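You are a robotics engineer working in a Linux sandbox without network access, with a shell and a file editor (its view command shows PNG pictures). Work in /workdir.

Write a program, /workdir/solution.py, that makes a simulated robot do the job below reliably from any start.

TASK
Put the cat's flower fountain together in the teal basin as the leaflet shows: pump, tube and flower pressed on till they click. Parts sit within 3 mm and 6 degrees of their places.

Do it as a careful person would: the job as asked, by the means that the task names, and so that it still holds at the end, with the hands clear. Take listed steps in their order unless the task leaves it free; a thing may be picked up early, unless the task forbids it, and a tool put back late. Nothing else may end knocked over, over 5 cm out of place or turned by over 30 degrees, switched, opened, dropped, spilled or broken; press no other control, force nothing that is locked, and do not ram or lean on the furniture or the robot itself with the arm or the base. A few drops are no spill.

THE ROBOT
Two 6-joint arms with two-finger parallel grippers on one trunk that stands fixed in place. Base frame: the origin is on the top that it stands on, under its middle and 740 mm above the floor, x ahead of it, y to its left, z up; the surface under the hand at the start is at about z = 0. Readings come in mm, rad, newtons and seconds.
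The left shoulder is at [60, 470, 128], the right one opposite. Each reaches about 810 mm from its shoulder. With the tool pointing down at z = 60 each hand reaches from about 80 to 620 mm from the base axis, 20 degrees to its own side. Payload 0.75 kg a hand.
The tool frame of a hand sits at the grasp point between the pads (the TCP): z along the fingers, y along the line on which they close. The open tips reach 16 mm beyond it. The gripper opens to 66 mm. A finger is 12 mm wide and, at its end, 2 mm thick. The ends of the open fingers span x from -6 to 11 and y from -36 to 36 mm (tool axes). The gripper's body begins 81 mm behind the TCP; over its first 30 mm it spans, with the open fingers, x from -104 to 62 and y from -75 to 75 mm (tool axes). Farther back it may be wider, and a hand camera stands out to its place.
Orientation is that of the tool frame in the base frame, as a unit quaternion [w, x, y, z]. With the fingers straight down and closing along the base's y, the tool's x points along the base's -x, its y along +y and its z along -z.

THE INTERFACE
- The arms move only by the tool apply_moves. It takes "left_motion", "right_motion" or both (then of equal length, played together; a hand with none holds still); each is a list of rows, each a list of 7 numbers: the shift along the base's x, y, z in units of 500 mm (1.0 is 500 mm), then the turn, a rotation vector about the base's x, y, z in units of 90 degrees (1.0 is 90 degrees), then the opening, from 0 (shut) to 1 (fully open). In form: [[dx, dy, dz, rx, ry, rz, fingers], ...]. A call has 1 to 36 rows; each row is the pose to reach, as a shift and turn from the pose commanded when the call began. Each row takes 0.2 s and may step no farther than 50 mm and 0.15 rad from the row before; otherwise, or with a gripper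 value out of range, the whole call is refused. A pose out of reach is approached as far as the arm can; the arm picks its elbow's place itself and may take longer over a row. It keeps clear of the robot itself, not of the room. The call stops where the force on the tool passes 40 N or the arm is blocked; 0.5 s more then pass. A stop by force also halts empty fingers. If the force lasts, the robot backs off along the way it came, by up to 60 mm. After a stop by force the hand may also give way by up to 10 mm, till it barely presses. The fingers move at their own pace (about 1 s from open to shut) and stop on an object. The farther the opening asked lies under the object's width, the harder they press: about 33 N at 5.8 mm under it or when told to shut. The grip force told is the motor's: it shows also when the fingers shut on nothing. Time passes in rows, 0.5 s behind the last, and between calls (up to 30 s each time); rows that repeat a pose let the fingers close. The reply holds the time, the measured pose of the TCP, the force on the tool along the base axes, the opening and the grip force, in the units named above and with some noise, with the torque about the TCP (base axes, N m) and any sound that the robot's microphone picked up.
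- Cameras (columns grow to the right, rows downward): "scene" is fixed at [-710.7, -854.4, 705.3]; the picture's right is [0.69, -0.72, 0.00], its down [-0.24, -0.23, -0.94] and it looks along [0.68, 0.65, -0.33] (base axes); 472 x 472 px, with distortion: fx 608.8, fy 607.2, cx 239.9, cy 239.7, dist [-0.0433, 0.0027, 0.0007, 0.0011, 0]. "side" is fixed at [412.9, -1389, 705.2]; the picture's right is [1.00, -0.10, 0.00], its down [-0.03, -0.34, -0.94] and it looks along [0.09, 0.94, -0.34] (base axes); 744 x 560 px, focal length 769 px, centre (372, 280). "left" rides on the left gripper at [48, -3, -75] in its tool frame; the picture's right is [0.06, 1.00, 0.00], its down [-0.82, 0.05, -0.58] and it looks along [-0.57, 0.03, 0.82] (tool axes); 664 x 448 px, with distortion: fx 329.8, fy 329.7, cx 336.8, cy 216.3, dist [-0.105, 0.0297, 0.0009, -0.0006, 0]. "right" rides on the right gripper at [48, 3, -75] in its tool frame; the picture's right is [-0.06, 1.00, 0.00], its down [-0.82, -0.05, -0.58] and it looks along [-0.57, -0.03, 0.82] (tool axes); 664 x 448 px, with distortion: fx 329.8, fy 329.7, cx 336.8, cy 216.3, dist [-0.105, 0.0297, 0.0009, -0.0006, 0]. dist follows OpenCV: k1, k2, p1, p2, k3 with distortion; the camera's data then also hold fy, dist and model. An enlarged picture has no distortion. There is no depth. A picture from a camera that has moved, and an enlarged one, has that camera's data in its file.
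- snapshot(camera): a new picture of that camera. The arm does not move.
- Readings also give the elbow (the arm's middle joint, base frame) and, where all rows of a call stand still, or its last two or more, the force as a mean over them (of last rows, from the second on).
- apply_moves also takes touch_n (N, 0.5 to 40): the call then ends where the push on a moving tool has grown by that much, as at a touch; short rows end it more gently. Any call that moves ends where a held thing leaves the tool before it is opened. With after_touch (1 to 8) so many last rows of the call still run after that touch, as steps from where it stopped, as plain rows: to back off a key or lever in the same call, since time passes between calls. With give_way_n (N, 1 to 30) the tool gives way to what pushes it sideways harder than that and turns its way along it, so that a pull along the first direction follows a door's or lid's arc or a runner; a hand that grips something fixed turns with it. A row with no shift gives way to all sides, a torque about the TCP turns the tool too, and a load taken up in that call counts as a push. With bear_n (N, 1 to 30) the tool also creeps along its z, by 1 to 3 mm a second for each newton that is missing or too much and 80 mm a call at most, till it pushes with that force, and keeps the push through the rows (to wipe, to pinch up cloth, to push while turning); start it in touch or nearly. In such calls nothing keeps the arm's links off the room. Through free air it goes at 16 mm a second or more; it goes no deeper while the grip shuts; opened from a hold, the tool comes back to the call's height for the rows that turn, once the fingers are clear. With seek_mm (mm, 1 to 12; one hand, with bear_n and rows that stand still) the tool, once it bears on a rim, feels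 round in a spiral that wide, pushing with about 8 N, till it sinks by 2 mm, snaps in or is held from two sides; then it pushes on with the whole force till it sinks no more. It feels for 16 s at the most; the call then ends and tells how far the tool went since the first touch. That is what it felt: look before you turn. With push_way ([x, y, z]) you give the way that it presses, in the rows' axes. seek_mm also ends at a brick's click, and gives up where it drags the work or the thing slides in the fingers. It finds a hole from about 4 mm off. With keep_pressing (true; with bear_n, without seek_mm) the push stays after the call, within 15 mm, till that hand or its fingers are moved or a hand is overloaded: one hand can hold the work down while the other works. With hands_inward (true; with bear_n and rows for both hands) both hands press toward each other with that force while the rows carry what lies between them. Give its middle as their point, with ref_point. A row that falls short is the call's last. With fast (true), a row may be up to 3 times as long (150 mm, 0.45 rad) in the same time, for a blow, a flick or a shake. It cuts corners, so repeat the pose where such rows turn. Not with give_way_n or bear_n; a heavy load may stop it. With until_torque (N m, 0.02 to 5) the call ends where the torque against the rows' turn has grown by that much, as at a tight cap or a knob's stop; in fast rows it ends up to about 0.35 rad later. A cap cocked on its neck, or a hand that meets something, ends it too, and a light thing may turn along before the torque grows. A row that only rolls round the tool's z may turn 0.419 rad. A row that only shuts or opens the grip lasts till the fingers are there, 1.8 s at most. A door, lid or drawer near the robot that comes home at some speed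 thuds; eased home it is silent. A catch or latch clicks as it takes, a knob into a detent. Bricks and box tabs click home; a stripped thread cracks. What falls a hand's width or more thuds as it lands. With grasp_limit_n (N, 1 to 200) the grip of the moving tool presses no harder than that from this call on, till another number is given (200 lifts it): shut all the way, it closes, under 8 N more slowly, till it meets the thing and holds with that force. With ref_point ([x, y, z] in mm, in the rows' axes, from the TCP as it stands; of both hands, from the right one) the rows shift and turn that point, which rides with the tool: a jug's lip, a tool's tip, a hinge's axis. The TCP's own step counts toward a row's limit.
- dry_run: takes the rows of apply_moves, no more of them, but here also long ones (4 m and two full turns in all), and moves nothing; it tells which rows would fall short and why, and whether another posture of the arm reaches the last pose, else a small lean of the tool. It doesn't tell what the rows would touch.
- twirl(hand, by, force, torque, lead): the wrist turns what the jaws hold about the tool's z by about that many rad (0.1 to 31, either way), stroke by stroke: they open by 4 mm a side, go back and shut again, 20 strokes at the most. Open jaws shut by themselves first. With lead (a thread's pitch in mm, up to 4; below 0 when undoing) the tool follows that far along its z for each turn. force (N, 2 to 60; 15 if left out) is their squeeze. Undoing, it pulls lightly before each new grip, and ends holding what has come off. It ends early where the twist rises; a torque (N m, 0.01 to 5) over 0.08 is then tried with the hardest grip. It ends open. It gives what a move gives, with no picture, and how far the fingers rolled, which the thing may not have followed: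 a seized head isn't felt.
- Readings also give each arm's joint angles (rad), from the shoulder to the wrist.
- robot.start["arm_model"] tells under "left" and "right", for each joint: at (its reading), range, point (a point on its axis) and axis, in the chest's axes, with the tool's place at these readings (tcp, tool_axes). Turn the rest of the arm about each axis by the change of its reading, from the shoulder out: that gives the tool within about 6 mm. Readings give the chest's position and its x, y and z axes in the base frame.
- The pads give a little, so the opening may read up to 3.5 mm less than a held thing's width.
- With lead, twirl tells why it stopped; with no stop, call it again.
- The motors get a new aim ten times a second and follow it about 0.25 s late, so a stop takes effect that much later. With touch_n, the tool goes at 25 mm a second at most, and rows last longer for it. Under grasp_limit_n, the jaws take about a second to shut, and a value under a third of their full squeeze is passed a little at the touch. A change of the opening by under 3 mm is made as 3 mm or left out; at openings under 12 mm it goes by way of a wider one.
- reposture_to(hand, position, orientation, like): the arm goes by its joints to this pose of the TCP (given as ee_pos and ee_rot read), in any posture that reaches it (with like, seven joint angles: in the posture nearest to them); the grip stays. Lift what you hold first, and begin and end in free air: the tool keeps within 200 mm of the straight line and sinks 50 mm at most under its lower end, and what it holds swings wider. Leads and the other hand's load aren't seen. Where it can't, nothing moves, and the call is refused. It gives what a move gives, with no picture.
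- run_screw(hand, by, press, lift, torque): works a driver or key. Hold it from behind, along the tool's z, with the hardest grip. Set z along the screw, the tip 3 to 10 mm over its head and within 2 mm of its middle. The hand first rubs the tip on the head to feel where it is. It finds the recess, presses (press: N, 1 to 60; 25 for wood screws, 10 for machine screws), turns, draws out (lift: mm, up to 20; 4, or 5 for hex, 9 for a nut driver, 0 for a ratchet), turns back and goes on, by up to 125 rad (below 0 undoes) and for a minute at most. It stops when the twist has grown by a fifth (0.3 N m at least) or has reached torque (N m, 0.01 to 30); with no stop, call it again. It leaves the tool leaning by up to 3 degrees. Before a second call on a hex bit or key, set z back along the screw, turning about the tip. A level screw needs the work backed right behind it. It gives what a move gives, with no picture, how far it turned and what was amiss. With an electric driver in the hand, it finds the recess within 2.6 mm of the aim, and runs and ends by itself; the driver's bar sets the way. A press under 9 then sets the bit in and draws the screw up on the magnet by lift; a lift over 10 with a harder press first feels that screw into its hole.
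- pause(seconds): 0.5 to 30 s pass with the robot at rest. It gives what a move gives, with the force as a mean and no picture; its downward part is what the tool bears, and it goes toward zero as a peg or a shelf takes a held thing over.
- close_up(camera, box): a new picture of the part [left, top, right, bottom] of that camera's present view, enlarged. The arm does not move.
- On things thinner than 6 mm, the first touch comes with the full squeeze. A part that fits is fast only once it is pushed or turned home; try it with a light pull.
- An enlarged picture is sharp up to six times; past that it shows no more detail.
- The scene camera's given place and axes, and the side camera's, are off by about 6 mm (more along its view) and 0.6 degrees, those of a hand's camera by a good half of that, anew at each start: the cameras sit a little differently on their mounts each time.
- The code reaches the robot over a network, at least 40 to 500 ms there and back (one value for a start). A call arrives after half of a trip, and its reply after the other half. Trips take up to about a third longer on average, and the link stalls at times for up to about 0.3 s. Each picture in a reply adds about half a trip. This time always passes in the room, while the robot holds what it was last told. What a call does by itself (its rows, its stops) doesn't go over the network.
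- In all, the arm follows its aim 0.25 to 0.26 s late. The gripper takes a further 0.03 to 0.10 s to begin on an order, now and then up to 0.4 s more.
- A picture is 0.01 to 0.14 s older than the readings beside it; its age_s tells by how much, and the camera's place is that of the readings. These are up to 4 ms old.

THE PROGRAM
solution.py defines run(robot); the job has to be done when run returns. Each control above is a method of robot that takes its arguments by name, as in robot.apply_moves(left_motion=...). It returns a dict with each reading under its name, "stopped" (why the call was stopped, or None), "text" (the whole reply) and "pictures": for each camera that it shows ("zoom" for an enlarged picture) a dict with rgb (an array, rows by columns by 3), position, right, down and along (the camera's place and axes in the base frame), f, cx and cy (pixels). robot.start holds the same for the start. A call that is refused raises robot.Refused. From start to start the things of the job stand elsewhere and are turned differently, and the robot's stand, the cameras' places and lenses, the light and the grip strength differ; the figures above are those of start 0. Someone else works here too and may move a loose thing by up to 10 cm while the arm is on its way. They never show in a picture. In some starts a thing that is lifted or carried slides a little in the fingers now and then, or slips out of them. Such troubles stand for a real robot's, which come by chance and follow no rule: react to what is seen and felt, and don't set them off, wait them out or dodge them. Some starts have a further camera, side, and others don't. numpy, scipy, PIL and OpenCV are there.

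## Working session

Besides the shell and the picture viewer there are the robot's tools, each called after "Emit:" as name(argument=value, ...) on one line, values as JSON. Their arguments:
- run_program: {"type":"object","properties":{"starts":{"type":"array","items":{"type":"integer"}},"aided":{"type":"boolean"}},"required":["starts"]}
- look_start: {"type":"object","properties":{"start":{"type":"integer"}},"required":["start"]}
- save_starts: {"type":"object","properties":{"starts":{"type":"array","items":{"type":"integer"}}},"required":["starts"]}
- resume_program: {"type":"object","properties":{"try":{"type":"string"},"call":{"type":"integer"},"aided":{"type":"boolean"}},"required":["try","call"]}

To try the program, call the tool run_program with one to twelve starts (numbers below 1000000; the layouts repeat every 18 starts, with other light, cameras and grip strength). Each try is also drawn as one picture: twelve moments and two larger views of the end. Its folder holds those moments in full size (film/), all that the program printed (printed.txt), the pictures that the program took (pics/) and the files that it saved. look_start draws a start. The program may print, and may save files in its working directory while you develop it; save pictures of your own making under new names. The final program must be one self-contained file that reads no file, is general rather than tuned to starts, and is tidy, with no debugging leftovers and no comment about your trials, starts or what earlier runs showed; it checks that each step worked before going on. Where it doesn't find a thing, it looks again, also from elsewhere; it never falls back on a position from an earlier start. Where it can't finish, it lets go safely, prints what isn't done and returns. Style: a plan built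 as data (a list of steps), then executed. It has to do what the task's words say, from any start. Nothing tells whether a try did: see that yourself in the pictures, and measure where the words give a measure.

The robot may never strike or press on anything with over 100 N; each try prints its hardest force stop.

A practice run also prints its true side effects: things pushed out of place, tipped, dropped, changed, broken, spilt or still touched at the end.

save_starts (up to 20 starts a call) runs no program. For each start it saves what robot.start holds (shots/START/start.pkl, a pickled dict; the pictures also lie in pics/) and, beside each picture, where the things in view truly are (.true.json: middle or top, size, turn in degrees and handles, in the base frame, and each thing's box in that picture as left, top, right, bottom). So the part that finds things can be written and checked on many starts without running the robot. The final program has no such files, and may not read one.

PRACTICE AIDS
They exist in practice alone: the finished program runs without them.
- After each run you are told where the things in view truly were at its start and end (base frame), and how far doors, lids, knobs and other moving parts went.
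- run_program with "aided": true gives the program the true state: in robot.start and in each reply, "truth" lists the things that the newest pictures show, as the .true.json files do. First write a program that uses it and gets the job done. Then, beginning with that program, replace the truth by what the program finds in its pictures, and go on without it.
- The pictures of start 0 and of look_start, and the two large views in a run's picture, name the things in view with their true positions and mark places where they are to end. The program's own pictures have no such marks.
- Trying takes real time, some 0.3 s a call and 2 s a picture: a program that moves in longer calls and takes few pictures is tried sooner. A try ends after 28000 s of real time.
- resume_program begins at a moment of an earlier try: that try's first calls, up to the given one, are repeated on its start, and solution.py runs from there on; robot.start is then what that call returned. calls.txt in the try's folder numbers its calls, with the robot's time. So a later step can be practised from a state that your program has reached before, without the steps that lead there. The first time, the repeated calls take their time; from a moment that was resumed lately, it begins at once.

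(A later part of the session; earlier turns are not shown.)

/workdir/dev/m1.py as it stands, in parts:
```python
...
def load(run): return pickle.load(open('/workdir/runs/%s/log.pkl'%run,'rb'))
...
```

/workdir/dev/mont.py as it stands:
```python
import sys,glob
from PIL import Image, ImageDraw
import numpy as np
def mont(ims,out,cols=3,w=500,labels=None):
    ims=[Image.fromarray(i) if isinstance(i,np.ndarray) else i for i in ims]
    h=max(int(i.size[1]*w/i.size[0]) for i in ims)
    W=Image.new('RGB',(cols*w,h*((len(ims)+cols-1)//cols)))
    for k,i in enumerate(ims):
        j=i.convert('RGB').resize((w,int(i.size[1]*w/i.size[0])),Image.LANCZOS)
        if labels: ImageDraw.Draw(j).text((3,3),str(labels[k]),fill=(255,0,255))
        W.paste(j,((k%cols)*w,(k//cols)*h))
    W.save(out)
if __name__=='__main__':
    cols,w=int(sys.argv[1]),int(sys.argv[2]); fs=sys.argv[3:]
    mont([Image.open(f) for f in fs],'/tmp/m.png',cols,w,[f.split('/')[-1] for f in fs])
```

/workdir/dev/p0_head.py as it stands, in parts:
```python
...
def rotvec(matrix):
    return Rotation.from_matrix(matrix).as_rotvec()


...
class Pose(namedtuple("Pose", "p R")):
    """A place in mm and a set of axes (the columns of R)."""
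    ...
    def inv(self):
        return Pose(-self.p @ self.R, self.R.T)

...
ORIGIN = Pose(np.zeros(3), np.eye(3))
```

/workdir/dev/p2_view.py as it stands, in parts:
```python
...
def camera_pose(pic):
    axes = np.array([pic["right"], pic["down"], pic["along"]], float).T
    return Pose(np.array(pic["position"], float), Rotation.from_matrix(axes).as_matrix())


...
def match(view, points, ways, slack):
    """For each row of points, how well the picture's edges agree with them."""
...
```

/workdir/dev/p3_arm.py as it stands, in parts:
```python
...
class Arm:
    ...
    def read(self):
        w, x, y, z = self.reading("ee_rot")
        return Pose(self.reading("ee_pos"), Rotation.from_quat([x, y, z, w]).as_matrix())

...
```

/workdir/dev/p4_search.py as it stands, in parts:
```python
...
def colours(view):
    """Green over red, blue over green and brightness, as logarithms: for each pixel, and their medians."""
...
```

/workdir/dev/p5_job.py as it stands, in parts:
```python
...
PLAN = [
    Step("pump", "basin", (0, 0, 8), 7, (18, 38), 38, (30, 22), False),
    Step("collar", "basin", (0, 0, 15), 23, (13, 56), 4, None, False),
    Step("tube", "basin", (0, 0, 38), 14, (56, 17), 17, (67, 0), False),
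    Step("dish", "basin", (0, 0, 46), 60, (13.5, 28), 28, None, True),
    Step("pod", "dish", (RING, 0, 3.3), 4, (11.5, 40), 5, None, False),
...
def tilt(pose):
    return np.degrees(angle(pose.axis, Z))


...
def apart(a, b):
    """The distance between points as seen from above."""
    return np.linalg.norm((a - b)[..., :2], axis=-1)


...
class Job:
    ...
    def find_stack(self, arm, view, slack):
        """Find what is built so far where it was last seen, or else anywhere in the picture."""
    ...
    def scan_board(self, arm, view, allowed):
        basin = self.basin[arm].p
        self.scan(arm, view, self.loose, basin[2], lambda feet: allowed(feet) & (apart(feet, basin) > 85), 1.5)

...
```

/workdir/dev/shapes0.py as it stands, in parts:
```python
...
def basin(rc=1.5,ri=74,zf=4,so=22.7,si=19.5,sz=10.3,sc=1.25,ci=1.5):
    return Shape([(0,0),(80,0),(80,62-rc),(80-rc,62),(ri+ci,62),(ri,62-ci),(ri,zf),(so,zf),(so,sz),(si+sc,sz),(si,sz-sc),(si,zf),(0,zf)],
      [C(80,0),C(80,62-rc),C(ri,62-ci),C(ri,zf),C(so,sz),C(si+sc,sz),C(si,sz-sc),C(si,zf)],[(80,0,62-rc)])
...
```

View /tmp/m.png

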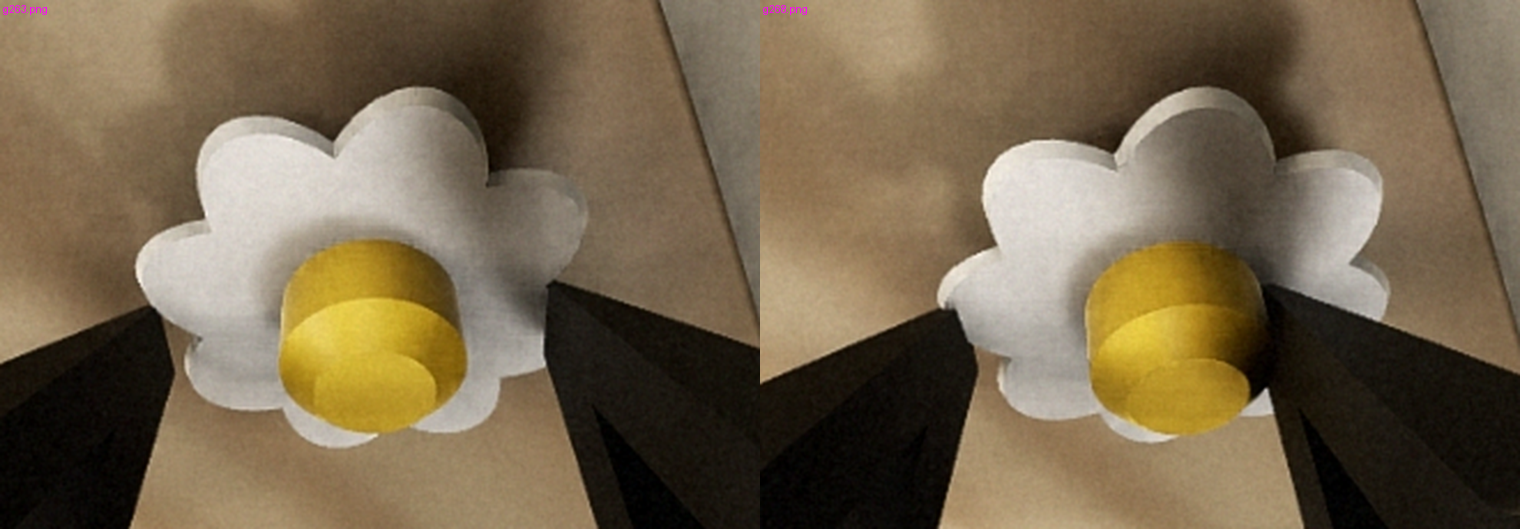

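```bash
cd /workdir; cat runs/040_start154/printed.txt; cat dev/p4_search.py; cat dev/m1.py | head -40; ls runs/040_start154/pics/*.png | sed 's/.*\///' | awk -F_ '$1>380' | tr '\n' ' '
```

```text
At the dish: stopped in row 1 (left hand): the held thing left the tool; the commanded pose is now the measured one
At the disc: stopped in row 10 (right hand): the held thing left the tool; the commanded pose is now the measured one
At the flower: the flower is not between the fingers
At the flower: the flower was not found
At the flower: the flower is no longer where it was
At the flower: the flower is no longer where it was
At the flower: the flower is no longer where it was
At the flower: the flower is no longer where it was
Not done: flower


# ---------------------------------------------------------------- finding things

class Stack:
    """Parts put together, as one shape in the basin's axes."""

    def __init__(self, parts):
        self.parts = [(SHAPES[kind], pose) for kind, pose in parts]
        self.radius = SHAPES["basin"].radius
        self.height = max(pose.p[2] + shape.height for shape, pose in self.parts)

    def edges(self, eye, gap):
        found = []
        for i, (shape, pose) in enumerate(self.parts):
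            own, tangents = shape.edges(pose.local(eye), gap)
            free = ~self.hides(pose.at(own), eye, 2.5, but=i)
            found.append((pose.at(own)[free], tangents[free] @ pose.R.T))
        return [np.concatenate(column) for column in zip(*found)]

    def hides(self, points, eye, skin=0.5, but=None):
        hit = np.zeros(len(points), bool)
        for i, (shape, pose) in enumerate(self.parts):
            if i != but:
                hit |= shape.hides(pose.local(points), pose.local(eye), skin)
        return hit


# Where a part shows its colour, as (radius, height), then that colour and its scatter. Hues are
# counted from the camera's tint and brightness from the picture's median.
COLOURS = {
    "basin": ([(77, 62), (60, 50)], (0.4, 0.07, -0.2), (0.26, 0.14, 0.9)),
    "pump": ([(12, 30), (16, 20)], (0.03, 0.1, -0.8), (0.09, 0.1, 0.6)),
    "collar": ([(24.5, 22)], (0.5, 0.52, -0.45), (0.3, 0.32, 0.75)),
    "tube": ([(4, 52), (4, 34), (4, 16)], (0.37, -0.56, -0.75), (0.26, 0.35, 0.9)),
    "dish": ([(74.5, 18.3), (58, 8)], (0.03, 0.09, 0.28), (0.08, 0.08, 0.4)),
    "pod": ([(8, 14), (16, 14)], (0.02, 0.1, -0.78), (0.09, 0.1, 0.55)),
    "disc": ([(40, 6), (74, 6)], (0.03, 0.09, 0.05), (0.08, 0.08, 0.5)),
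    "flower": ([(3, 32), (7, 30)], (-0.04, -0.64, 0.06), (0.16, 0.47, 0.5)),
}

# For a part that can fall over. tilt: at which it then lies; take, stand: how far the hand leans one
# way to take it and the other way to stand it up; rise: how far above its axis the pads take it.
Fall = namedtuple("Fall", "tilt take stand rise")
FALLEN = {
    "pump": Fall(90, 25, 40, 0),
    "collar": Fall(90, 15, 35, -3),
    "tube": Fall(90, 35, 55, 3),
    "pod": Fall(90, 15, 35, 0),
    "flower": Fall(48, 10, 30, 3),
}


def lowest(shape, axes):
    """How far a part with these axes reaches below its foot."""
    return np.max(shape.section @ (np.hypot(*axes[:2, 2]), -axes[2, 2]))


def lying(kind):
    """The poses of a part that has fallen over in any direction, with its middle above the origin."""
    shape = SHAPES[kind]
    spins = np.arange(3) * 2 * np.pi / 3 / shape.repeat if shape.repeat else [0]
    turns = [turn(Z * a) @ turn(Y * np.radians(FALLEN[kind].tilt)) @ turn(Z * spin)
             for a in np.arange(12) * np.pi / 6 for spin in spins]
    return [Pose(Z * lowest(shape, axes) - across(axes[:, 2], Z) * shape.height / 2, axes) for axes in turns]


def fallen(pose):
    return angle(pose.axis, Z) > 0.6


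def locate_part(view, kind, guess, loose):
    """Locate a part. One that has fallen over keeps its tilt, and is loose along and about the floor's axes."""
    if not fallen(guess):
        return locate(view, SHAPES[kind], guess, loose)
    middle = Pose(guess.at(Z * SHAPES[kind].height / 2), np.eye(3))
    fit = locate(view, Stack([(kind, middle.inv() * guess)]), middle, np.r_[loose[:3], 1.5, 1.5, 8])
    return fit._replace(pose=fit.pose * middle.inv() * guess)


def colours(view):
    """Green over red, blue over green and brightness, as logarithms: for each pixel, and their medians."""
    if "colours" not in view.maps:
        red, green, blue = cv2.GaussianBlur(view.tone, (0, 0), 1.0).transpose(2, 0, 1) / 100
        seen = np.dstack([green - red, blue - green, (red + green + blue) / 3])
        view.maps["colours"] = seen, np.median(seen[view.covered == 0], axis=0)
    return view.maps["colours"]


def colour_share(view, kind, pose, shifts=ORIGIN.p, rings=None):
    """For a part at that pose, or at each of its shifts: how much of its rings in sight has its colour."""
    own_rings, colour, scatter = COLOURS[kind]
    if kind not in view.maps:
        seen, median = colours(view)
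        view.maps[kind] = np.exp(-0.5 * (((seen - np.r_[view.tint, median[2]] - colour) / scatter) ** 4).sum(axis=2))
    a = np.arange(12) * np.pi / 6
    spots = np.vstack([np.c_[r * np.cos(a), r * np.sin(a), np.full(12, z)] for r, z in rings or own_rings])
    pixels = view.project(shifts[..., None, :] + pose.at(spots))
    shown = view.shows(pixels)
    return (view.read(view.maps[kind], pixels) * shown).sum(-1) / np.maximum(shown.sum(-1), 0.5 * len(spots))


def find_turn(view, shape, fit, loose):
    """Turn a part that is fitted by its round edges till its marks agree as well."""
    if not shape.repeat:
        return fit
    poses = [fit.pose * Pose(np.zeros(3), turn(Z * a))
             for a in np.linspace(-np.pi, np.pi, 120 // shape.repeat + 6) / shape.repeat]
    scores = []
    for pose in poses:
        own, ways = template(view, shape, pose)
        scores.append(match(view, pose.at(own), ways, 2))
    return refine(view, shape, poses[np.argmax(scores)], np.r_[loose[:5], 3])


def spot(view, kind, floor, allowed, lean, may_lie=False):
    """The likeliest places of a part that stands on that floor within some degrees of lean, as (trust, fit)."""
    shape, postures = SHAPES[kind], [ORIGIN] + (lying(kind) if may_lie else [])
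    step = 2 + shape.radius / 10
    x, y = np.meshgrid(np.arange(40, 560, step), np.arange(-520, 520, step))
    feet = np.c_[x.ravel(), y.ravel(), np.full(x.size, floor)]
    feet = feet[allowed(feet) & (np.linalg.norm(feet - view.camera.p, axis=1) < 520)]
    feet = feet[(np.abs(view.project(feet) - view.size / 2) < 0.55 * view.size).all(axis=1)]
    if not len(feet):
        return []
    around = [(shape.radius + 16, shape.height / 2)]
    shares = np.array([colour_share(view, kind, posture, feet) *
                       (1 - 0.8 * colour_share(view, kind, posture, feet, around)) for posture in postures])
    loose = np.array([2 * step, 2 * step, 6, lean, lean, 0.1])
    found = []
    while len(found) < 3 and shares.max() > 0.25:
        near = np.linalg.norm(feet - feet[np.argmax(shares.max(axis=0))], axis=1) < shape.radius + 8
        fits = []
        for posture, share in zip(postures, shares[:, near]):
            if share.max() > 0.6 * shares.max():
                guess = posture.shifted(np.average(feet[near], axis=0, weights=share ** 8))
                fits.append(locate_part(view, kind, guess, loose) if fallen(guess) else
                            find_turn(view, shape, locate(view, shape.plain, guess, loose), loose))
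        shares[:, near] = 0
        found.append(max([(trust(view, kind, fit), fit) for fit in fits], key=lambda one: one[0]))
    return found


def trust(view, kind, fit):
    """How sure it is, from 0 to 1, that the fit has met that part."""
    shape = SHAPES[kind]
    in_sight = len(view.outline(shape, fit.pose)[0]) / max(len(view.outline(shape, fit.pose, anywhere=True)[0]), 1)
    return fit.score * min(1, 0.25 + 1.5 * colour_share(view, kind, fit.pose)) * min(1, in_sight / 0.6)
import sys, pickle
sys.path.insert(0,'/workdir/dev')
src="".join(open('/workdir/dev/'+f).read() for f in ("p0_head.py","p1_shapes.py","p2_view.py","p3_arm.py","p4_search.py","p5_job.py"))
src="\n".join(l for l in src.split("\n") if not l.endswith("#D"))
exec(src)
np.set_printoptions(suppress=True, linewidth=200, precision=2, floatmode="fixed")
def load(run): return pickle.load(open('/workdir/runs/%s/log.pkl'%run,'rb'))
def readpose(r,side):
    w,x,y,z=r[side+"_ee_rot"]; return Pose(np.array(r[side+"_ee_pos"],float),Rotation.from_quat([x,y,z,w]).as_matrix())
def draw(view,items,name):
    im=np.ascontiguousarray(view.rgb).copy()
    for shape,pose,col in items:
        for u,v in view.outline(shape,pose)[1]:
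            cv2.circle(im,(int(u*8),int(v*8)),5,col,-1,cv2.LINE_AA,3)
    cv2.imwrite(name,im[:,:,::-1])
if __name__=="__main__":
    log=load(sys.argv[1]); side=sys.argv[2]
    st=log[0][2]; listed=readpose(st,side).inv()*camera_pose(st["pictures"][side])
    w=st[side+"_width"]; n=0
    for i,(name,kw,r) in enumerate(log):
        if name=="apply_moves": w=r[side+"_width"]
        if name in("start","snapshot") and side in r["pictures"] and (i==0 or kw["camera"]==side):
            view=View(r["pictures"][side],listed)
            fit=locate(view,Fingers(w),ORIGIN,np.array([3,2.5,3.5,.2,.2,.2]))
            print(i,"w",w,"%.2f"%fit.score,fit.pose.p)
            if n<4: draw(view,[(Fingers(w),fit.pose,(255,0,0))],"/tmp/f%d.png"%n)
            n+=1
            if n>int(sys.argv[3]): break
383_left.png 388_right.png 391_right.png 394_right.png 400_left.png 403_left.png 406_left.png 411_right.png 414_right.png 417_right.png 420_right.png 424_right.png 427_right.png 432_left.png 435_left.png 438_left.png 441_left.png 445_left.png 448_left.png 453_right.png 454_zoom.png 455_zoom.png 461_left.png 467_right.png 468_zoom.png 471_right.png 473_zoom.png 474_zoom.png 477_right.png 482_left.png 483_zoom.png 489_left.png 494_left.png 500_right.png 503_right.png 504_zoom.png 505_zoom.png 508_right.png 509_zoom.png 510_zoom.png 514_right.png 518_right.png 523_left.png 529_right.png 530_zoom.png 533_right.png 534_zoom.png 535_zoom.png 538_right.png 539_zoom.png 540_zoom.png 543_right.png 548_right.png 553_left.png 559_right.png 560_zoom.png 563_right.png 564_zoom.png 565_zoom.png 566_zoom.png 569_right.png 570_zoom.png 575_right.png 580_left.png 585_right.png 586_zoom.png 590_right.png 591_zoom.png 592_zoom.png 593_zoom.png 596_right.png 597_zoom.png 598_zoom.png 603_left.png 604_zoom.png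 609_left.png 615_left.png 620_right.png 623_right.png 624_zoom.png 625_zoom.png 628_right.png 629_zoom.png 631_zoom.png 634_right.png 
```

```bash
cd /workdir; cat dev/p2_view.py; cat dev/resume.sh dev/resume_hook.txt dev/e_lost.py; cat dev/build.sh
```

```text
# ---------------------------------------------------------------- pictures and edge fitting

def camera_pose(pic):
    axes = np.array([pic["right"], pic["down"], pic["along"]], float).T
    return Pose(np.array(pic["position"], float), Rotation.from_matrix(axes).as_matrix())


class View:
    """A picture with its camera, and the things known to block its sight."""

    def __init__(self, pic, camera=None):
        self.camera = camera or camera_pose(pic)
        self.rgb = np.asarray(pic["rgb"])[:, :, :3]
        self.size = np.array(self.rgb.shape[1::-1])
        self.f = np.array([pic["f"], pic.get("fy") or pic["f"]], float)
        self.centre = np.array([pic["cx"], pic["cy"]], float) - 0.5
        dist = pic.get("dist")
        self.dist = np.zeros(4) if dist is None else np.array(dist, float)[:4]
        self.tone = np.log(self.rgb.astype(np.float32) + 25) * 100
        self.covered = np.zeros(self.rgb.shape[:2], np.uint8)
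        self.blockers = []
        self.maps = {}

    def project(self, points):
        v = self.camera.local(points)
        depth = np.maximum(v[..., 2], 1e-3)
        x, y = v[..., 0] / depth, v[..., 1] / depth
        k1, k2, p1, p2 = self.dist
        rr = np.minimum(x * x + y * y, 4)
        gain = 1 + k1 * rr + k2 * rr * rr
        u = x * gain + 2 * p1 * x * y + p2 * (rr + 2 * x * x)
        w = y * gain + p1 * (rr + 2 * y * y) + 2 * p2 * x * y
        return np.stack([u, w], axis=-1) * self.f + self.centre

    def ray(self, pixels):
        matrix = np.array([[self.f[0], 0, self.centre[0]], [0, self.f[1], self.centre[1]], [0, 0, 1]])
        xy = cv2.undistortPoints(np.array(pixels, float).reshape(-1, 1, 2), matrix, self.dist)[:, 0]
        return unit(np.c_[xy, np.ones(len(xy))] @ self.camera.R.T)

    def scale(self, point):
        """Pixels per mm at a point."""
        return self.f[0] / max(self.camera.local(point)[2], 30.0)

    def shows(self, pixels):
        inside = ((pixels > 3) & (pixels < self.size - 4)).all(axis=-1)
        return inside & (self.read(self.covered, pixels) == 0)

    def read(self, image, pixels):
        index = np.clip(np.rint(pixels), 0, self.size - 1).astype(int)
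        return image[index[..., 1], index[..., 0]]

    def blocked(self, points):
        hidden = np.zeros(len(points), bool)
        for shape, pose in self.blockers:
            hidden |= shape.hides(pose.local(points), pose.local(self.camera.p))
        return hidden

    def outline(self, shape, pose, gap=4.0, anywhere=False):
        """The shape's edge points in sight: own points, pixels and normals."""
        gap = max(gap / self.scale(pose.p), 0.5)
        own, tangents = shape.edges(pose.local(self.camera.p), gap)
        points = pose.at(own)
        pixels = self.project(points)
        along = self.project(pose.at(own + 0.05 * tangents)) - pixels
        normals = np.c_[along[:, 1], -along[:, 0]] / (np.linalg.norm(along, axis=1)[:, None] + 1e-12)
        keep = (anywhere | self.shows(pixels)) & ~self.blocked(points)
        return own[keep], pixels[keep], normals[keep]

    def contrast(self, pixels, normals, reach):
        """Edge strength along each normal, in half-pixel steps out to either side."""
        steps = np.arange(-2 * reach - 6, 2 * reach + 7) / 2
        side = np.c_[-normals[:, 1], normals[:, 0]]
        total = 0
        for k in (-2, -1, 0, 1, 2):
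            grid = (pixels + k * side)[:, None] + steps[None, :, None] * normals[:, None]
            total = total + cv2.remap(self.tone, grid.astype(np.float32), None, cv2.INTER_LINEAR,
                                      borderMode=cv2.BORDER_REPLICATE) / 5
        slope = cv2.sepFilter2D(total, -1, SLOPE, np.ones(1, np.float32))
        return steps[5:-5], np.sqrt((slope[:, 5:-5] ** 2).mean(axis=2))

    def nearest_edges(self, pixels, normals, spread):
        """For each point the offset of the likeliest edge along its normal, and its clearness."""
        steps, strength = self.contrast(pixels, normals, int(np.ceil(2.5 * spread)))
        left, mid, right = strength[:, :-2], strength[:, 1:-1], strength[:, 2:]
        clear = np.where((mid >= left) & (mid > right), mid ** 2 / (mid ** 2 + FAINT ** 2), 0)
        best = np.argmax(clear * np.exp(-0.5 * (steps[1:-1] / spread) ** 2), axis=1)
        rows = np.arange(len(best))
        a, b, c = left[rows, best], mid[rows, best], right[rows, best]
        fine = np.clip(0.5 * (a - c) / np.minimum(a - 2 * b + c, -1e-6), -0.5, 0.5)
        return steps[1:-1][best] + 0.5 * fine, clear[rows, best]


_taps = np.arange(-5, 6) / 2
SLOPE = (_taps * np.exp(-0.5 * (_taps / 0.7) ** 2)).astype(np.float32)
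SLOPE /= SLOPE @ _taps.astype(np.float32)
FAINT = 3.0   # the edge strength that counts half

Fit = namedtuple("Fit", "pose score seen")


def refine(view, shape, pose, loose, prior=None, spread=1.5):
    """Fit a shape's edges to the picture.

    loose: how far the prior pose may be off, along and about its own axes (mm, degrees).
    """
    prior = prior or pose
    frame = np.kron(np.eye(2), prior.R.T) / np.r_[loose[:3], np.radians(loose[3:])][:, None]
    scale = view.scale(pose.p)
    for span in np.r_[np.geomspace(spread, 0.3, 5), 0.3]:
        own, pixels, normals = view.outline(shape, pose)
        if len(own) < 6:
            return Fit(pose, 0.0, 0.0)
        width = max(span * scale, 0.9)
        offset, clear = view.nearest_edges(pixels, normals, width)
        arm = own @ pose.R.T
        grad = np.stack([((view.project(arm + pose.p + 0.01 * e) - pixels) * normals).sum(1) / 0.01
                         for e in np.eye(3)], axis=1)
        rows = np.c_[grad, np.cross(arm, grad)]
        noise = max(0.35, 0.1 * scale) * np.sqrt(max(len(own), 30) / 30)
        back = np.r_[prior.p - pose.p, rotvec(prior.R @ pose.R.T)]
        step = np.zeros(6)
        for _ in range(4):
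            weight = clear / (noise * (1 + ((offset - rows @ step) / (0.8 * width)) ** 2)) ** 2
            info = rows.T @ (rows * weight[:, None]) + frame.T @ frame
            step = np.linalg.solve(info, rows.T @ (weight * offset) + frame.T @ frame @ back)
        pose = Pose(pose.p + step[:3], turn(step[3:]) @ pose.R)
    agree = clear * np.exp(-0.5 * (offset / max(0.9, 0.35 * scale)) ** 2)
    return Fit(pose, agree.mean(), len(own) * max(4 / scale, 0.5))


def edge_maps(view, slack):
    """For eight directions: how clear an edge lies within slack pixels of each pixel."""
    if slack not in view.maps:
        smooth = cv2.GaussianBlur(view.tone, (0, 0), 0.9)
        gx, gy = (cv2.Sobel(smooth, -1, i, 1 - i, scale=1 / 8) for i in (1, 0))
        xx, xy, yy = (gx * gx).mean(2), (gx * gy).mean(2), (gy * gy).mean(2)
        disc = cv2.getStructuringElement(cv2.MORPH_ELLIPSE, (2 * slack + 1,) * 2)
        maps = []
        for a in np.arange(8) * np.pi / 4:
            power = np.maximum((xx - yy) * np.cos(a) + 2 * xy * np.sin(a) - 0.6 * (xx + yy), 0) * 2.5
            clear = (power / (power + (1.5 * FAINT) ** 2)).astype(np.float32)
            maps.append(cv2.GaussianBlur(cv2.dilate(clear, disc), (0, 0), 0.5 + 0.5 * slack))
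        view.maps[slack] = np.stack(maps)
    return view.maps[slack]


def template(view, shape, pose):
    """Up to 150 edge points (own axes) with their directions in the picture, in eighths."""
    own, _, normals = view.outline(shape, pose, gap=4.0, anywhere=True)
    pick = np.unique(np.linspace(0, len(own) - 1, min(len(own), 150)).astype(int))
    return own[pick], np.rint(np.arctan2(normals[pick, 1], normals[pick, 0]) * 8 / np.pi).astype(int) % 8


def match(view, points, ways, slack):
    """For each row of points, how well the picture's edges agree with them."""
    pixels = view.project(points)
    index = np.clip(np.rint(pixels), 0, view.size - 1).astype(int)
    shown = view.shows(pixels)
    agree = edge_maps(view, slack)[ways, index[..., 1], index[..., 0]]
    return (agree * shown).sum(-1) / (shown.sum(-1) + 0.15 * len(ways) + 1)


def locate(view, shape, guess, loose):
    """Search ever more finely about the guess, then fit from the best few poses found."""
    own, ways = template(view, shape, guess)
    if view.shows(view.project(guess.at(own))).sum() < 6:
        return Fit(guess, 0.0, 0.0)
    spread = np.r_[loose[:3], np.radians(loose[3:])]

    def points(trials):
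        spins = turn(trials[:, 3:] * spread[3:])
        return guess.at(own @ spins.transpose(0, 2, 1) + trials[:, None, :3] * spread[:3])

    drift = (view.project(points(0.01 * np.eye(6))) - view.project(guess.at(own))).reshape(6, -1) / 0.01
    sway, modes = np.linalg.eigh(drift @ drift.T / len(own))
    coarse = 2.0
    while np.prod(np.sqrt(1 + 4 * sway / coarse ** 2)) > 1000:
        coarse *= 1.15
    dice = np.random.default_rng(0)
    best = np.zeros((1, 6))
    for grain in [None, *np.geomspace(coarse, 1.2, 4)]:
        steps = dice.normal(size=(1000 if grain else 2500, 6))
        if grain:
            steps = 0.7 * (steps / np.sqrt(1 + sway / grain ** 2)) @ modes.T
        trials = np.vstack([best, best[np.arange(len(steps)) % len(best)] + steps])
        slack = int(np.clip(round(0.6 * (grain or coarse)), 1, 8))
        score = match(view, points(trials), ways, slack) - 0.004 * (trials ** 2).sum(1)
        best = []
        while len(best) < 12 and np.isfinite(score).any():
            best.append(trials[np.argmax(score)])
            score[((trials - best[-1]) @ modes) ** 2 @ sway < (grain or coarse) ** 2] = -np.inf
        best = np.array(best)
    fits = [refine(view, shape, guess * Pose(trial[:3], turn(trial[3:])), loose, guess,
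                   max(0.6, 2.5 / view.scale(guess.p))) for trial in best[:3] * spread]
    return max(fits, key=lambda fit: fit.score - 0.004 * np.sum((guess.local(fit.pose.p) / loose[:3]) ** 2))
#!/bin/bash
# resume.sh STATE [entry.py]: dev build that restores a saved Job state, runs entry(job, step, st) if given, then goes on with the plan
cd /workdir/dev
python3 - "$1" > /tmp/resume_hook.py <<'P'
import sys, base64
print('_STATE = %r' % base64.b64encode(open('/workdir/dev/states/%s.pkl' % sys.argv[1], 'rb').read()))
print(open('/workdir/dev/resume_hook.txt').read())
P
./build.sh /tmp/resume_hook.py $2
import base64


def entry(job, step, st):
    pass


def restore(robot):
    st = pickle.loads(base64.b64decode(_STATE))
    job, link = Job.__new__(Job), Link(robot)
    link.start = st["start"]
    link.readings = {**st["readings"], **robot.start}
    say("RESUME drift", [link.readings[s + "_ee_pos"] - np.array(st["readings"][s + "_ee_pos"]) for s in ("left", "right")], [link.readings[s + "_width"] for s in ("left", "right")], robot.start.get("stopped"))
    link.clicked = st["clicked"]
    job.link, job.arms, job.basin = link, [], {}
    for side, a in zip(("left", "right"), st["arms"]):
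        arm = Arm.__new__(Arm)
        arm.link, arm.side, arm.model = link, side, link.start["arm_model"][side]
        arm.shoulder = np.add(arm.model["point"][1], link.start["chest position"])
        arm.skew, arm.opening, arm.mount_score = a["skew"], a["opening"], a["mount_score"]
        arm.tint = np.array([-0.04, -0.12]) if a["tint"] is None else a["tint"]
        arm.aim, arm.mount, arm.listed_mount = Pose(*a["aim"]), Pose(*a["mount"]), Pose(*a["listed_mount"])
        job.arms.append(arm)
        job.basin[arm] = Pose(*a["basin"])
    job.arm, job.built, job.loose = job.arms[st["arm"]], [(k, Pose(*p)) for k, p in st["built"]], st["loose"]
    job.sightings = [Sighting(t, k, Pose(*p)) for t, k, p in st["sightings"]]
    job.load = st["load"] and Load(Pose(*st["load"][0]), *st["load"][1:])
    job.lost, job.places = set(), st.get("homes") or []
    return job, st


def assemble(robot):
    job, st = restore(robot)
    steps = PLAN[len(PLAN) - len(job.loose):]
    if entry(job, steps[0], st) == "stop":
        return
    job.recover(steps[0])
    for step in PLAN[len(PLAN) - len(job.loose):]:
        if not persist(robot, job, job.do, step):
            break
    persist(robot, job, job.withdraw, step)
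    print("Not done: " + ", ".join(job.loose) if job.loose else "The fountain is put together.")


def entry(job, step, st):
    job.lost = set(FALLEN)
#!/bin/bash
# build.sh        -> solution.py with the dev hooks (#D lines + debug.py)
# build.sh final  -> clean solution.py
cd /workdir/dev
if [ "$1" = final ]; then cat p[0-9]_*.py | grep -v '#D$' > ../solution.py
else cat p[0-9]_*.py debug.py "$@" > ../solution.py; fi
python3 -m py_compile ../solution.py
```

```bash
cd /workdir; cat runs/040_start154/pics/467_right.json; echo; ls runs/040_start154/pics | head -8; cat > dev/r154.py <<'E'
import sys, json, glob, os
sys.argv=sys.argv[:1]
exec(open('/workdir/dev/m1.py').read().split('if __name__')[0])
from PIL import Image
D='/workdir/runs/040_start154/pics/'
def pic(name):
    p=json.load(open(D+name+'.json')); p['rgb']=np.array(Image.open(D+name+'.png').convert('RGB')); return p
L=load('041_start154'); st=L[0][2]
class R: start=st; Refused=Exception
job=Job(R)
names=sorted(os.path.basename(f)[:-4] for f in glob.glob(D+'*.png'))
names=[n for n in names if int(n[:3])>=383]
job.built=[("basin",ORIGIN)]+[(s.kind,Pose(np.array(s.seat,float),np.eye(3))) for s in PLAN if s.onto=="basin" and s.kind!="flower"]
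job.loose=["flower"]
b=[t for t in st['truth'] if 'basin' in t['name']][0]['centre']
print('basin',b)
for a in job.arms: job.basin[a]=Pose(np.array([b[0],b[1],8.0]),np.eye(3))
for i,n in enumerate(names):
    if 'zoom' in n: continue
    k=int(n[:3])
    if k>=453: job.lost={'flower'}
    arm=job.arms['right' in n]; p=pic(n)
    tool=camera_pose(p)*arm.listed_mount.inv()
    q=Rotation.from_matrix(tool.R).as_quat()
    job.link.readings[arm.side+'_ee_pos']=tool.p; job.link.readings[arm.side+'_ee_rot']=np.r_[q[3],q[:3]]
    zooms=[]
    for m in names[i+1:]:
        if 'zoom' not in m: break
        zooms.append(m)
    def zoom(view,*things,arm=arm):
        z=zooms.pop(0) if zooms else None
        print('    zoom',z,'at',things[0][1].p,'tilt %.0f'%tilt(things[0][1]))
        if not z: return view
        c=arm.view(pic(z)); c.blockers=view.blockers; return c
    arm.zoom=zoom
    view=arm.view(p); view.tint=arm.tint=colours(view)[1][:2]
    ok=job.find_stack(arm,view,10)
    print(n,'tool',tool.p.round(),'stack',ok,job.basin[arm].p,'skew',np.degrees(rotvec(arm.skew)),'tint',arm.tint)
    note=Job.note
    job.note=lambda new: (print('    note %.2f'%new.trust,new.pose.p,'tilt %.0f'%tilt(new.pose)),note(job,new))
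    job.sightings=[]
    job.scan_board(arm,view,lambda feet: apart(feet,arm.shoulder)<540)
    if k>515: break
E
python3 dev/r154.py
```

```text
{"position": [191.0, -599.6, 393.1], "right": [-0.3889, 0.8942, 0.2221], "down": [0.841, 0.2461, 0.4819], "along": [0.3762, 0.3741, -0.8476], "f": 329.8, "cx": 336.8, "cy": 216.3, "fy": 329.7, "dist": [-0.105, 0.0297, 0.0009, -0.0006, 0], "model": "radial", "age_s": 0.043}
000_left.json
000_left.png
000_right.json
000_right.png
000_scene.json
000_scene.png
000_side.json
000_side.png
basin [251.0, 9.0, 39.0]
383_left tool [205.00  98.00 184.00] stack True [249.52   6.64   7.38] skew [-1.86 -0.60 -0.00] tint [-0.06 -0.15]
388_right tool [ 327.00 -130.00  276.00] stack True [262.88   6.13   8.77] skew [ 2.29 -2.46  0.00] tint [-0.06 -0.13]
391_right tool [ 268.00 -206.00  278.00] stack True [262.76   2.48   5.95] skew [ 2.60 -1.64 -0.02] tint [-0.08 -0.15]
394_right tool [ 212.00 -277.00  281.00] stack True [267.55   1.17   7.86] skew [ 2.34 -2.11 -0.01] tint [-0.05 -0.13]
400_left tool [324.00 129.00 280.00] stack True [247.95  14.33   5.99] skew [-1.56 -0.38  0.00] tint [-0.07 -0.14]
403_left tool [265.00 205.00 280.00] stack True [244.56  12.83   3.52] skew [-1.25 -0.03  0.01] tint [-0.06 -0.12]
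406_left tool [208.00 276.00 284.00] stack True [240.00   7.10   0.38] skew [-1.93  0.30  0.01] tint [-0.06 -0.12]
411_right tool [ 157.00 -306.00  280.00] stack True [265.28   0.87   7.14] skew [ 3.23 -1.52 -0.04] tint [-0.05 -0.15]
414_right tool [ 148.00 -152.00  278.00] stack True [266.95   0.35   9.01] skew [ 2.29 -1.88 -0.01] tint [-0.07 -0.15]
417_right tool [ 436.00 -330.00  277.00] stack False [266.95   0.35   9.01] skew [ 2.29 -1.88 -0.01] tint [-0.05 -0.12]
420_right tool [ 300.00 -384.00  281.00] stack True [263.74  -3.75   2.67] skew [ 1.32 -1.93  0.00] tint [-0.04 -0.13]
424_right tool [  40.00 -210.00  280.00] stack True [280.70  -0.45  -5.67] skew [ 1.69  0.35 -0.03] tint [-0.08 -0.14]
427_right tool [ 243.00 -418.00  280.00] stack False [280.70  -0.45  -5.67] skew [ 1.69  0.35 -0.03] tint [-0.04 -0.09]
432_left tool [154.00 304.00 284.00] stack True [238.85   4.44   3.07] skew [-0.95 -0.04  0.01] tint [-0.06 -0.11]
435_left tool [145.00 151.00 281.00] stack True [247.05   3.79   7.03] skew [-1.95 -0.43  0.00] tint [-0.07 -0.15]
438_left tool [433.00 329.00 281.00] stack False [247.05   3.79   7.03] skew [-1.95 -0.43  0.00] tint [-0.06 -0.11]
441_left tool [295.00 381.00 283.00] stack True [236.97  14.04  16.77] skew [-2.97 -1.64 -0.01] tint [-0.06 -0.11]
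445_left tool [ 37.00 210.00 282.00] stack True [247.19  -4.94   3.32] skew [-1.59 -0.26  0.00] tint [-0.09 -0.15]
448_left tool [239.00 417.00 284.00] stack False [247.19  -4.94   3.32] skew [-1.59 -0.26  0.00] tint [-0.07 -0.13]
453_right tool [404.00 -50.00 174.00] stack True [258.09   7.36   1.61] skew [ 2.02 -2.86  0.02] tint [-0.06 -0.13]
461_left tool [478.00 228.00 161.00] stack False [247.19  -4.94   3.32] skew [-1.59 -0.26  0.00] tint [-0.05 -0.10]
467_right tool [ 222.00 -567.00  316.00] stack False [258.09   7.36   1.61] skew [ 2.02 -2.86  0.02] tint [-0.04 -0.10]
    zoom 468_zoom at [ 425.66 -365.54   13.14] tilt 52
    note 0.00 [ 425.66 -365.54   13.14] tilt 52
    zoom None at [ 298.17 -375.26    8.07] tilt 50
    note 0.51 [ 297.76 -375.40    9.06] tilt 53
    zoom None at [ 363.19 -369.65   13.10] tilt 52
    note 0.68 [ 363.11 -371.28   12.72] tilt 57
471_right tool [ 160.00 -641.00  314.00] stack False [258.09   7.36   1.61] skew [ 2.02 -2.86  0.02] tint [-0.04 -0.10]
    zoom 473_zoom at [ 258.43 -384.85   13.47] tilt 50
    note 0.00 [ 258.43 -384.85   13.47] tilt 50
477_right tool [ 106.00 -712.00  313.00] stack False [258.09   7.36   1.61] skew [ 2.02 -2.86  0.02] tint [-0.05 -0.11]
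482_left tool [323.00 130.00 280.00] stack True [248.09  14.44   6.47] skew [-2.12 -0.43  0.00] tint [-0.07 -0.12]
    zoom 483_zoom at [181.27 -60.51  21.03] tilt 52
    note 0.27 [181.80 -61.00  20.37] tilt 53
489_left tool [262.00 203.00 281.00] stack True [244.03  12.42   3.16] skew [-1.47  0.08  0.01] tint [-0.06 -0.12]
494_left tool [207.00 276.00 284.00] stack True [239.79   6.96   1.29] skew [-1.99  0.28  0.01] tint [-0.06 -0.12]
500_right tool [  55.00 -739.00  314.00] stack False [248.09  14.44   6.47] skew [ 2.02 -2.86  0.02] tint [-0.06 -0.13]
503_right tool [  43.00 -585.00  317.00] stack True [274.63  13.13   8.69] skew [ 2.84 -1.02 -0.03] tint [-0.04 -0.10]
    zoom 504_zoom at [ 245.56 -376.99   19.31] tilt 54
    note 0.55 [ 245.29 -377.58   19.95] tilt 56
    zoom 505_zoom at [ 152.42 -338.40   19.95] tilt 51
    note 0.56 [ 153.00 -339.05   19.94] tilt 54
508_right tool [ 323.00 -762.00  310.00] stack False [274.63  13.13   8.69] skew [ 2.84 -1.02 -0.03] tint [-0.07 -0.13]
514_right tool [ 232.00 -902.00  152.00] stack False [274.63  13.13   8.69] skew [ 2.84 -1.02 -0.03] tint [-0.08 -0.13]
518_right tool [ 100.00 -506.00  217.00] stack True [259.42   7.72   9.81] skew [ 3.24 -1.98 -0.01] tint [-0.04 -0.09]
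    zoom None at [ 237.75 -380.41   18.80] tilt 56
    note 0.72 [ 237.98 -380.85   19.43] tilt 57
    zoom None at [ 196.42 -382.27   18.77] tilt 52
    note 0.71 [ 199.26 -384.63   20.72] tilt 57
```

```bash
cd /workdir; cat > /tmp/y.py <<'E'
import pickle,glob,re,collections,sys
import numpy as np
c=collections.Counter(); ex={}; worst=[]
for f in sorted(glob.glob('runs/*/log.pkl')):
    if not re.match(r'runs/0(0[1-9]|1[0-2]|29|3[0-68]|41)',f): continue
    try: L=pickle.load(open(f,'rb'))
    except Exception as e: continue
    for i,x in enumerate(L):
        if len(x)<3 or x[0]!='apply_moves': continue
        r=x[2]
        keys=set(r)-{'truth','pictures','text'}
        for k in keys:
            if not k.startswith(('left_','right_','chest')): c[k]+=1
        t=r.get('text','')
        for line in t.split('\n'):
            if 'reach' in line or 'short' in line:
                k=re.sub(r'[-\d.]+','#',line)[:300]; c[k]+=1; ex.setdefault(k,(f,i,line,r.get('stopped')))
for k,v in c.items(): print(v,k, ex.get(k,''))
E
timeout 500 python3 /tmp/y.py | cut -c1-900; sed -n '/^36[0-9] /,/^385 /p' runs/040_start154/calls.txt | tr '\n' ';'; python3 dev/mont.py 2 664 runs/040_start154/pics/{438_left,448_left,441_left,461_left}.png
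```

```text
5682 time_s 
5682 stopped 
3366 left joints allow a turn about the tool's z of 
2316 right joints allow a turn about the tool's z of 
3027 head pan, tilt 
60 heard 
15 stopped in row 3 (left hand) 
12 stopped in row 4 (left hand) 
17 stopped in row 5 (left hand) 
2 stopped in row 9 (left hand) 
62 right hand out of reach, approached as far as the arm can 
1 right hand out of reach, approached as far as the arm can: row # (row #: the arm is stretched; short by # mm and # rad) ('runs/029_start100/log.pkl', 556, 'right hand out of reach, approached as far as the arm can: row 12 (row 12: the arm is stretched; short by 26.0 mm and 0.017 rad)', None)
1 right hand out of reach, approached as far as the arm can: row # (row #: joint # at its end (# is at the shoulder); short by # mm and # rad) ('runs/029_start100/log.pkl', 604, 'right hand out of reach, approached as far as the arm can: row 10 (row 10: joint 6 at its end (1 is at the shoulder); short by 15.0 mm and 0.052 rad)', None)
429 stops so far 
5 stopped in row 7 (left hand) 
10 stopped in row 10 (left hand) 
2 stopped in row 11 (left hand) 
60 right hand out of reach, approached as far as the arm can: row # (row #: the arm would meet the robot's body; short by # mm and # rad) ('runs/031_start134/log.pkl', 113, "right hand out of reach, approached as far as the arm can: row 1 (row 1: the arm would meet the robot's body; short by 6.0 mm and 0.0 rad)", None)
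3 stopped in row 8 (right hand) 
58 left hand out of reach, approached as far as the arm can 
57 left hand out of reach, approached as far as the arm can: row # (row #: the arm would meet the robot's body; short by # mm and # rad) ('runs/035_start103/log.pkl', 48, "left hand out of reach, approached as far as the arm can: row 15 (row 15: the arm would meet the robot's body; short by 10.0 mm and 0.017 rad)", None)
1 stopped in row 10 (right hand) 
7 stopped in row 2 (left hand) 
1 stopped in row 1 (left hand) 
1 left hand out of reach, approached as far as the arm can: row # (row #: joint # at its end (# is at the shoulder); short by # mm and # rad) ('runs/038_start142/log.pkl', 317, 'left hand out of reach, approached as far as the arm can: row 5 (row 5: joint 6 at its end (1 is at the shoulder); short by 17.0 mm and 0.087 rad)', None)
360 526.8 s apply_moves;361 526.9 s snapshot;362 529.6 s apply_moves;363 530.4 s apply_moves;364 532.4 s apply_moves;365 533.2 s apply_moves;366 533.3 s snapshot;367 536.1 s apply_moves;368 536.9 s apply_moves;369 536.9 s snapshot;370 540.9 s apply_moves;371 541.7 s apply_moves;372 541.8 s snapshot;373 544.7 s apply_moves;374 545.5 s apply_moves;375 545.6 s snapshot;376 549.5 s apply_moves;377 550.3 s apply_moves;378 550.3 s snapshot;379 554.2 s apply_moves;380 555.1 s apply_moves;381 555.1 s snapshot;382 557.5 s apply_moves;383 558.3 s apply_moves;384 560.3 s apply_moves;385 561.1 s apply_moves;
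```

View /tmp/m.png

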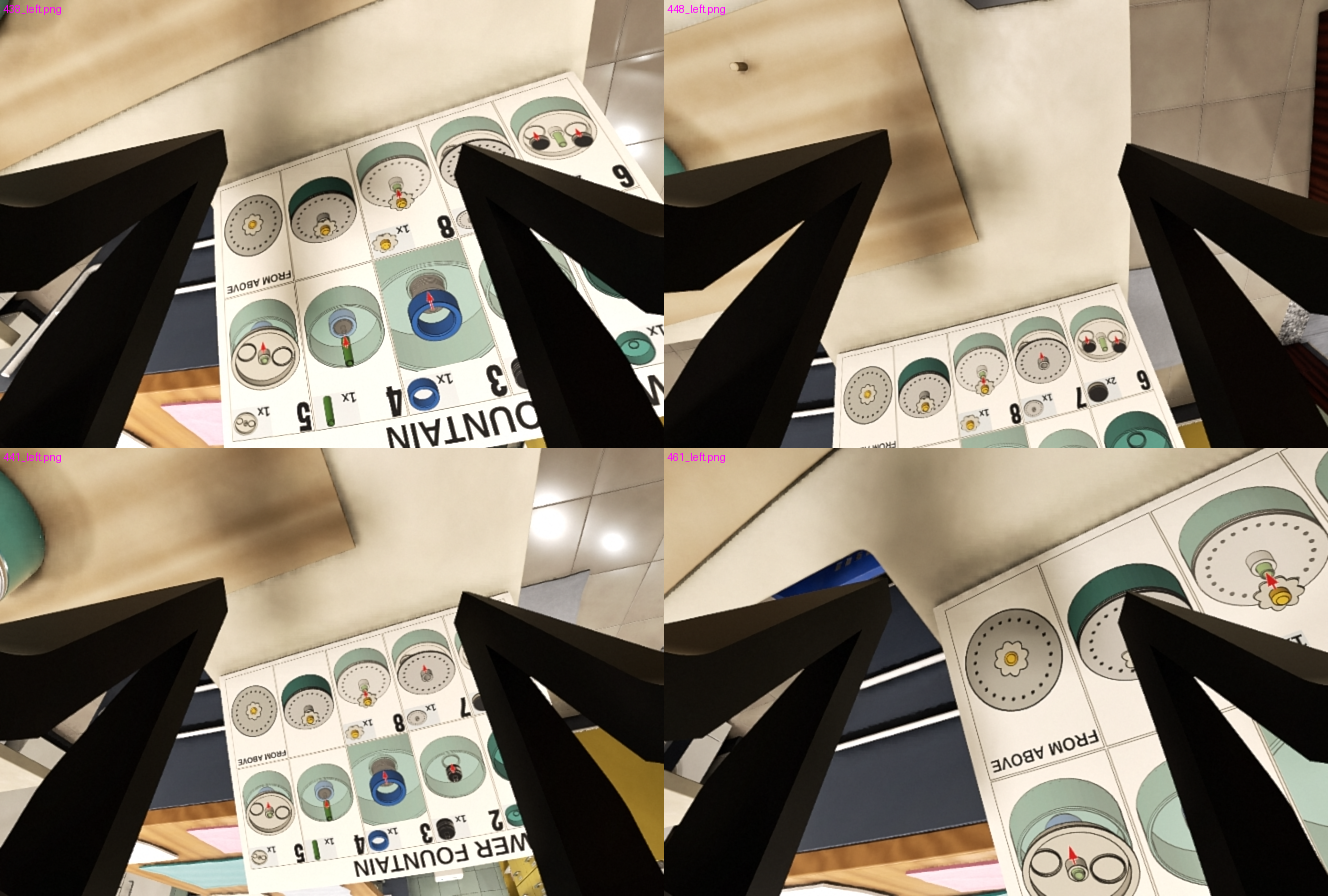

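```bash
cd /workdir; cat > /tmp/y.py <<'E'
import pickle,numpy as np
np.set_printoptions(suppress=True,precision=1)
for f,side,a,b in (('029_start100','right',553,560),('029_start100','right',602,608),('031_start134','right',110,122),('035_start103','left',46,54)):
    L=pickle.load(open(f'runs/{f}/log.pkl','rb')); cmd=None
    print(f)
    for i in range(a,b):
        n,kw,r=L[i]
        if n!='apply_moves' or side+'_motion' not in kw: continue
        rows=kw[side+'_motion']; p=np.array(r[side+'_ee_pos'])
        cmd=p if cmd is None else cmd+np.array(rows[-1][:3])*500
        print(i,len(rows),'cmd',cmd,'pos',p,'diff',p-cmd,r['stopped'],[(k,v) for k,v in r.items() if 'reach' in k])
print(L[48][2]['text'])
E
python3 /tmp/y.py | cut -c1-330
```

```text
029_start100
556 25 cmd [403.6 -62.1 192.4] pos [403.6 -62.1 192.4] diff [0. 0. 0.] None [('right hand out of reach, approached as far as the arm can', 'row 12 (row 12: the arm is stretched; short by 26.0 mm and 0.017 rad)')]
557 1 cmd [403.6 -62.1 191.3] pos [405.  -60.5 190.6] diff [ 1.4  1.6 -0.7] None []
559 25 cmd [ 223.7 -761.4  252.4] pos [ 221.2 -756.3  263.7] diff [-2.5  5.1 11.3] None []
029_start100
602 1 cmd [ 195.9 -772.8  311. ] pos [ 195.9 -772.8  311. ] diff [0. 0. 0.] None []
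604 12 cmd [ -61.7 -599.3  311. ] pos [  -9.1 -635.9  318.1] diff [ 52.6 -36.6   7.1] None [('right hand out of reach, approached as far as the arm can', 'row 10 (row 10: joint 6 at its end (1 is at the shoulder); short by 15.0 mm and 0.052 rad)')]
605 1 cmd [ -61.7 -599.3  311. ] pos [  -9.  -635.8  318. ] diff [ 52.7 -36.5   7. ] None []
607 12 cmd [ 144.5 -809.1  311. ] pos [ 194.2 -843.8  311. ] diff [ 49.7 -34.7  -0. ] None []
031_start134
110 12 cmd [ 120.6 -364.1  173.7] pos [ 120.6 -364.1  173.7] diff [0. 0. 0.] None []
111 2 cmd [ 120.6 -364.1  114.9] pos [ 120.6 -364.2  115.4] diff [ 0.  -0.1  0.5] None []
113 6 cmd [ 107.  -346.    66.4] pos [ 115.4 -359.7  104. ] diff [  8.4 -13.7  37.6] None [('right hand out of reach, approached as far as the arm can', "row 1 (row 1: the arm would meet the robot's body; short by 6.0 mm and 0.0 rad)")]
114 6 cmd [  97.1 -333.    25. ] pos [ 115.4 -359.7  103.7] diff [ 18.3 -26.7  78.7] None [('right hand out of reach, approached as far as the arm can', "row 1 (row 1: the arm would meet the robot's body; short by 15.0 mm and 0.0 rad)")]
116 5 cmd [  90.2 -323.8   -3.3] pos [ 115.3 -359.7  103.6] diff [ 25.1 -35.9 106.9] None [('right hand out of reach, approached as far as the arm can', "row 1 (row 1: the arm would meet the robot's body; short by 17.0 mm and 0.0 rad)")]
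117 6 cmd [  80.4 -310.8  -43.9] pos [ 115.2 -359.8  103.5] diff [ 34.8 -49.  147.4] None [('right hand out of reach, approached as far as the arm can', "row 1 (row 1: the arm would meet the robot's body; short by 14.0 mm and 0.0 rad)")]
119 5 cmd [  73.6 -301.6  -72.3] pos [ 115.1 -359.9  103.1] diff [ 41.5 -58.3 175.4] None [('right hand out of reach, approached as far as the arm can', "row 1 (row 1: the arm would meet the robot's body; short by 17.0 mm and 0.0 rad)")]
120 6 cmd [  64.  -288.4 -112.5] pos [ 115.  -359.9  103. ] diff [ 51.  -71.5 215.5] None [('right hand out of reach, approached as far as the arm can', "row 1 (row 1: the arm would meet the robot's body; short by 14.0 mm and 0.0 rad)")]
035_start103
48 15 cmd [ 17.5  75.2 171.6] pos [ 17.5  75.2 171.6] diff [0. 0. 0.] None [('left hand out of reach, approached as far as the arm can', "row 15 (row 15: the arm would meet the robot's body; short by 10.0 mm and 0.017 rad)")]
49 3 cmd [ 17.5  75.2 100. ] pos [ 17.5  74.8 171.3] diff [ 0.  -0.4 71.3] None [('left hand out of reach, approached as far as the arm can', "row 1 (row 1: the arm would meet the robot's body; short by 23.0 mm and 0.0 rad)")]
52 8 cmd [26.4 64.5 51.5] pos [ 32.2  65.1 138.7] diff [ 5.8  0.6 87.2] None [('left hand out of reach, approached as far as the arm can', "row 7 (row 7: the arm would meet the robot's body; short by 9.0 mm and 0.0 rad)")]
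53 9 cmd [ 10.   56.8 -37.3] pos [ 32.1  65.2 138.5] diff [ 22.1   8.4 175.8] None [('left hand out of reach, approached as far as the arm can', "row 1 (row 1: the arm would meet the robot's body; short by 19.0 mm and 0.017 rad)")]
time_s: 387.5
left_ee_pos: [17.5, 75.2, 171.6]
left_ee_rot: [-0.187, 0.522, 0.828, 0.086]
left_contact_force: [0.7, 4.8, -0.6]
left_torque: [-0.06, 0.03, -0.03]
left_width: 66.0
left_finger_force: 0.1
left_joint angles: [1.567, 0.37, 0.0, 1.307, 0.227, 1.813, 0.456]
left_elbow: [60.0, 306.1, 386.1]
left hand out of reach, approached as far as the arm can: row 15 (row 15: the arm would meet the robot's body; short by 10.0 mm and 0.017 rad)
right_ee_pos: [321.5, -370.0, 225.6]
right_ee_rot: [0.015, -0.179, 0.983, -0.03]
right_contact_force: [-1.1, -1.0, 1.0]
right_torque: [-0.01, -0.01, 0.03]
right_width: 66.0
right_finger_force: 0.1
right_joint angles: [0.414, -0.272, 0.0, 1.871, -0.066, 1.529, 0.054]
right_elbow: [38.9, -479.0, 433.0]
left joints allow a turn about the tool's z of: [1.047, -2.443]
chest position: [-0.0, 0.1, 127.9]
chest axes: [[1.0, 0.0, 0.0], [0.0, 1.0, 0.0], [0.0, 0.0, 1.0]]
head pan, tilt: [0.002, 0.981]
```

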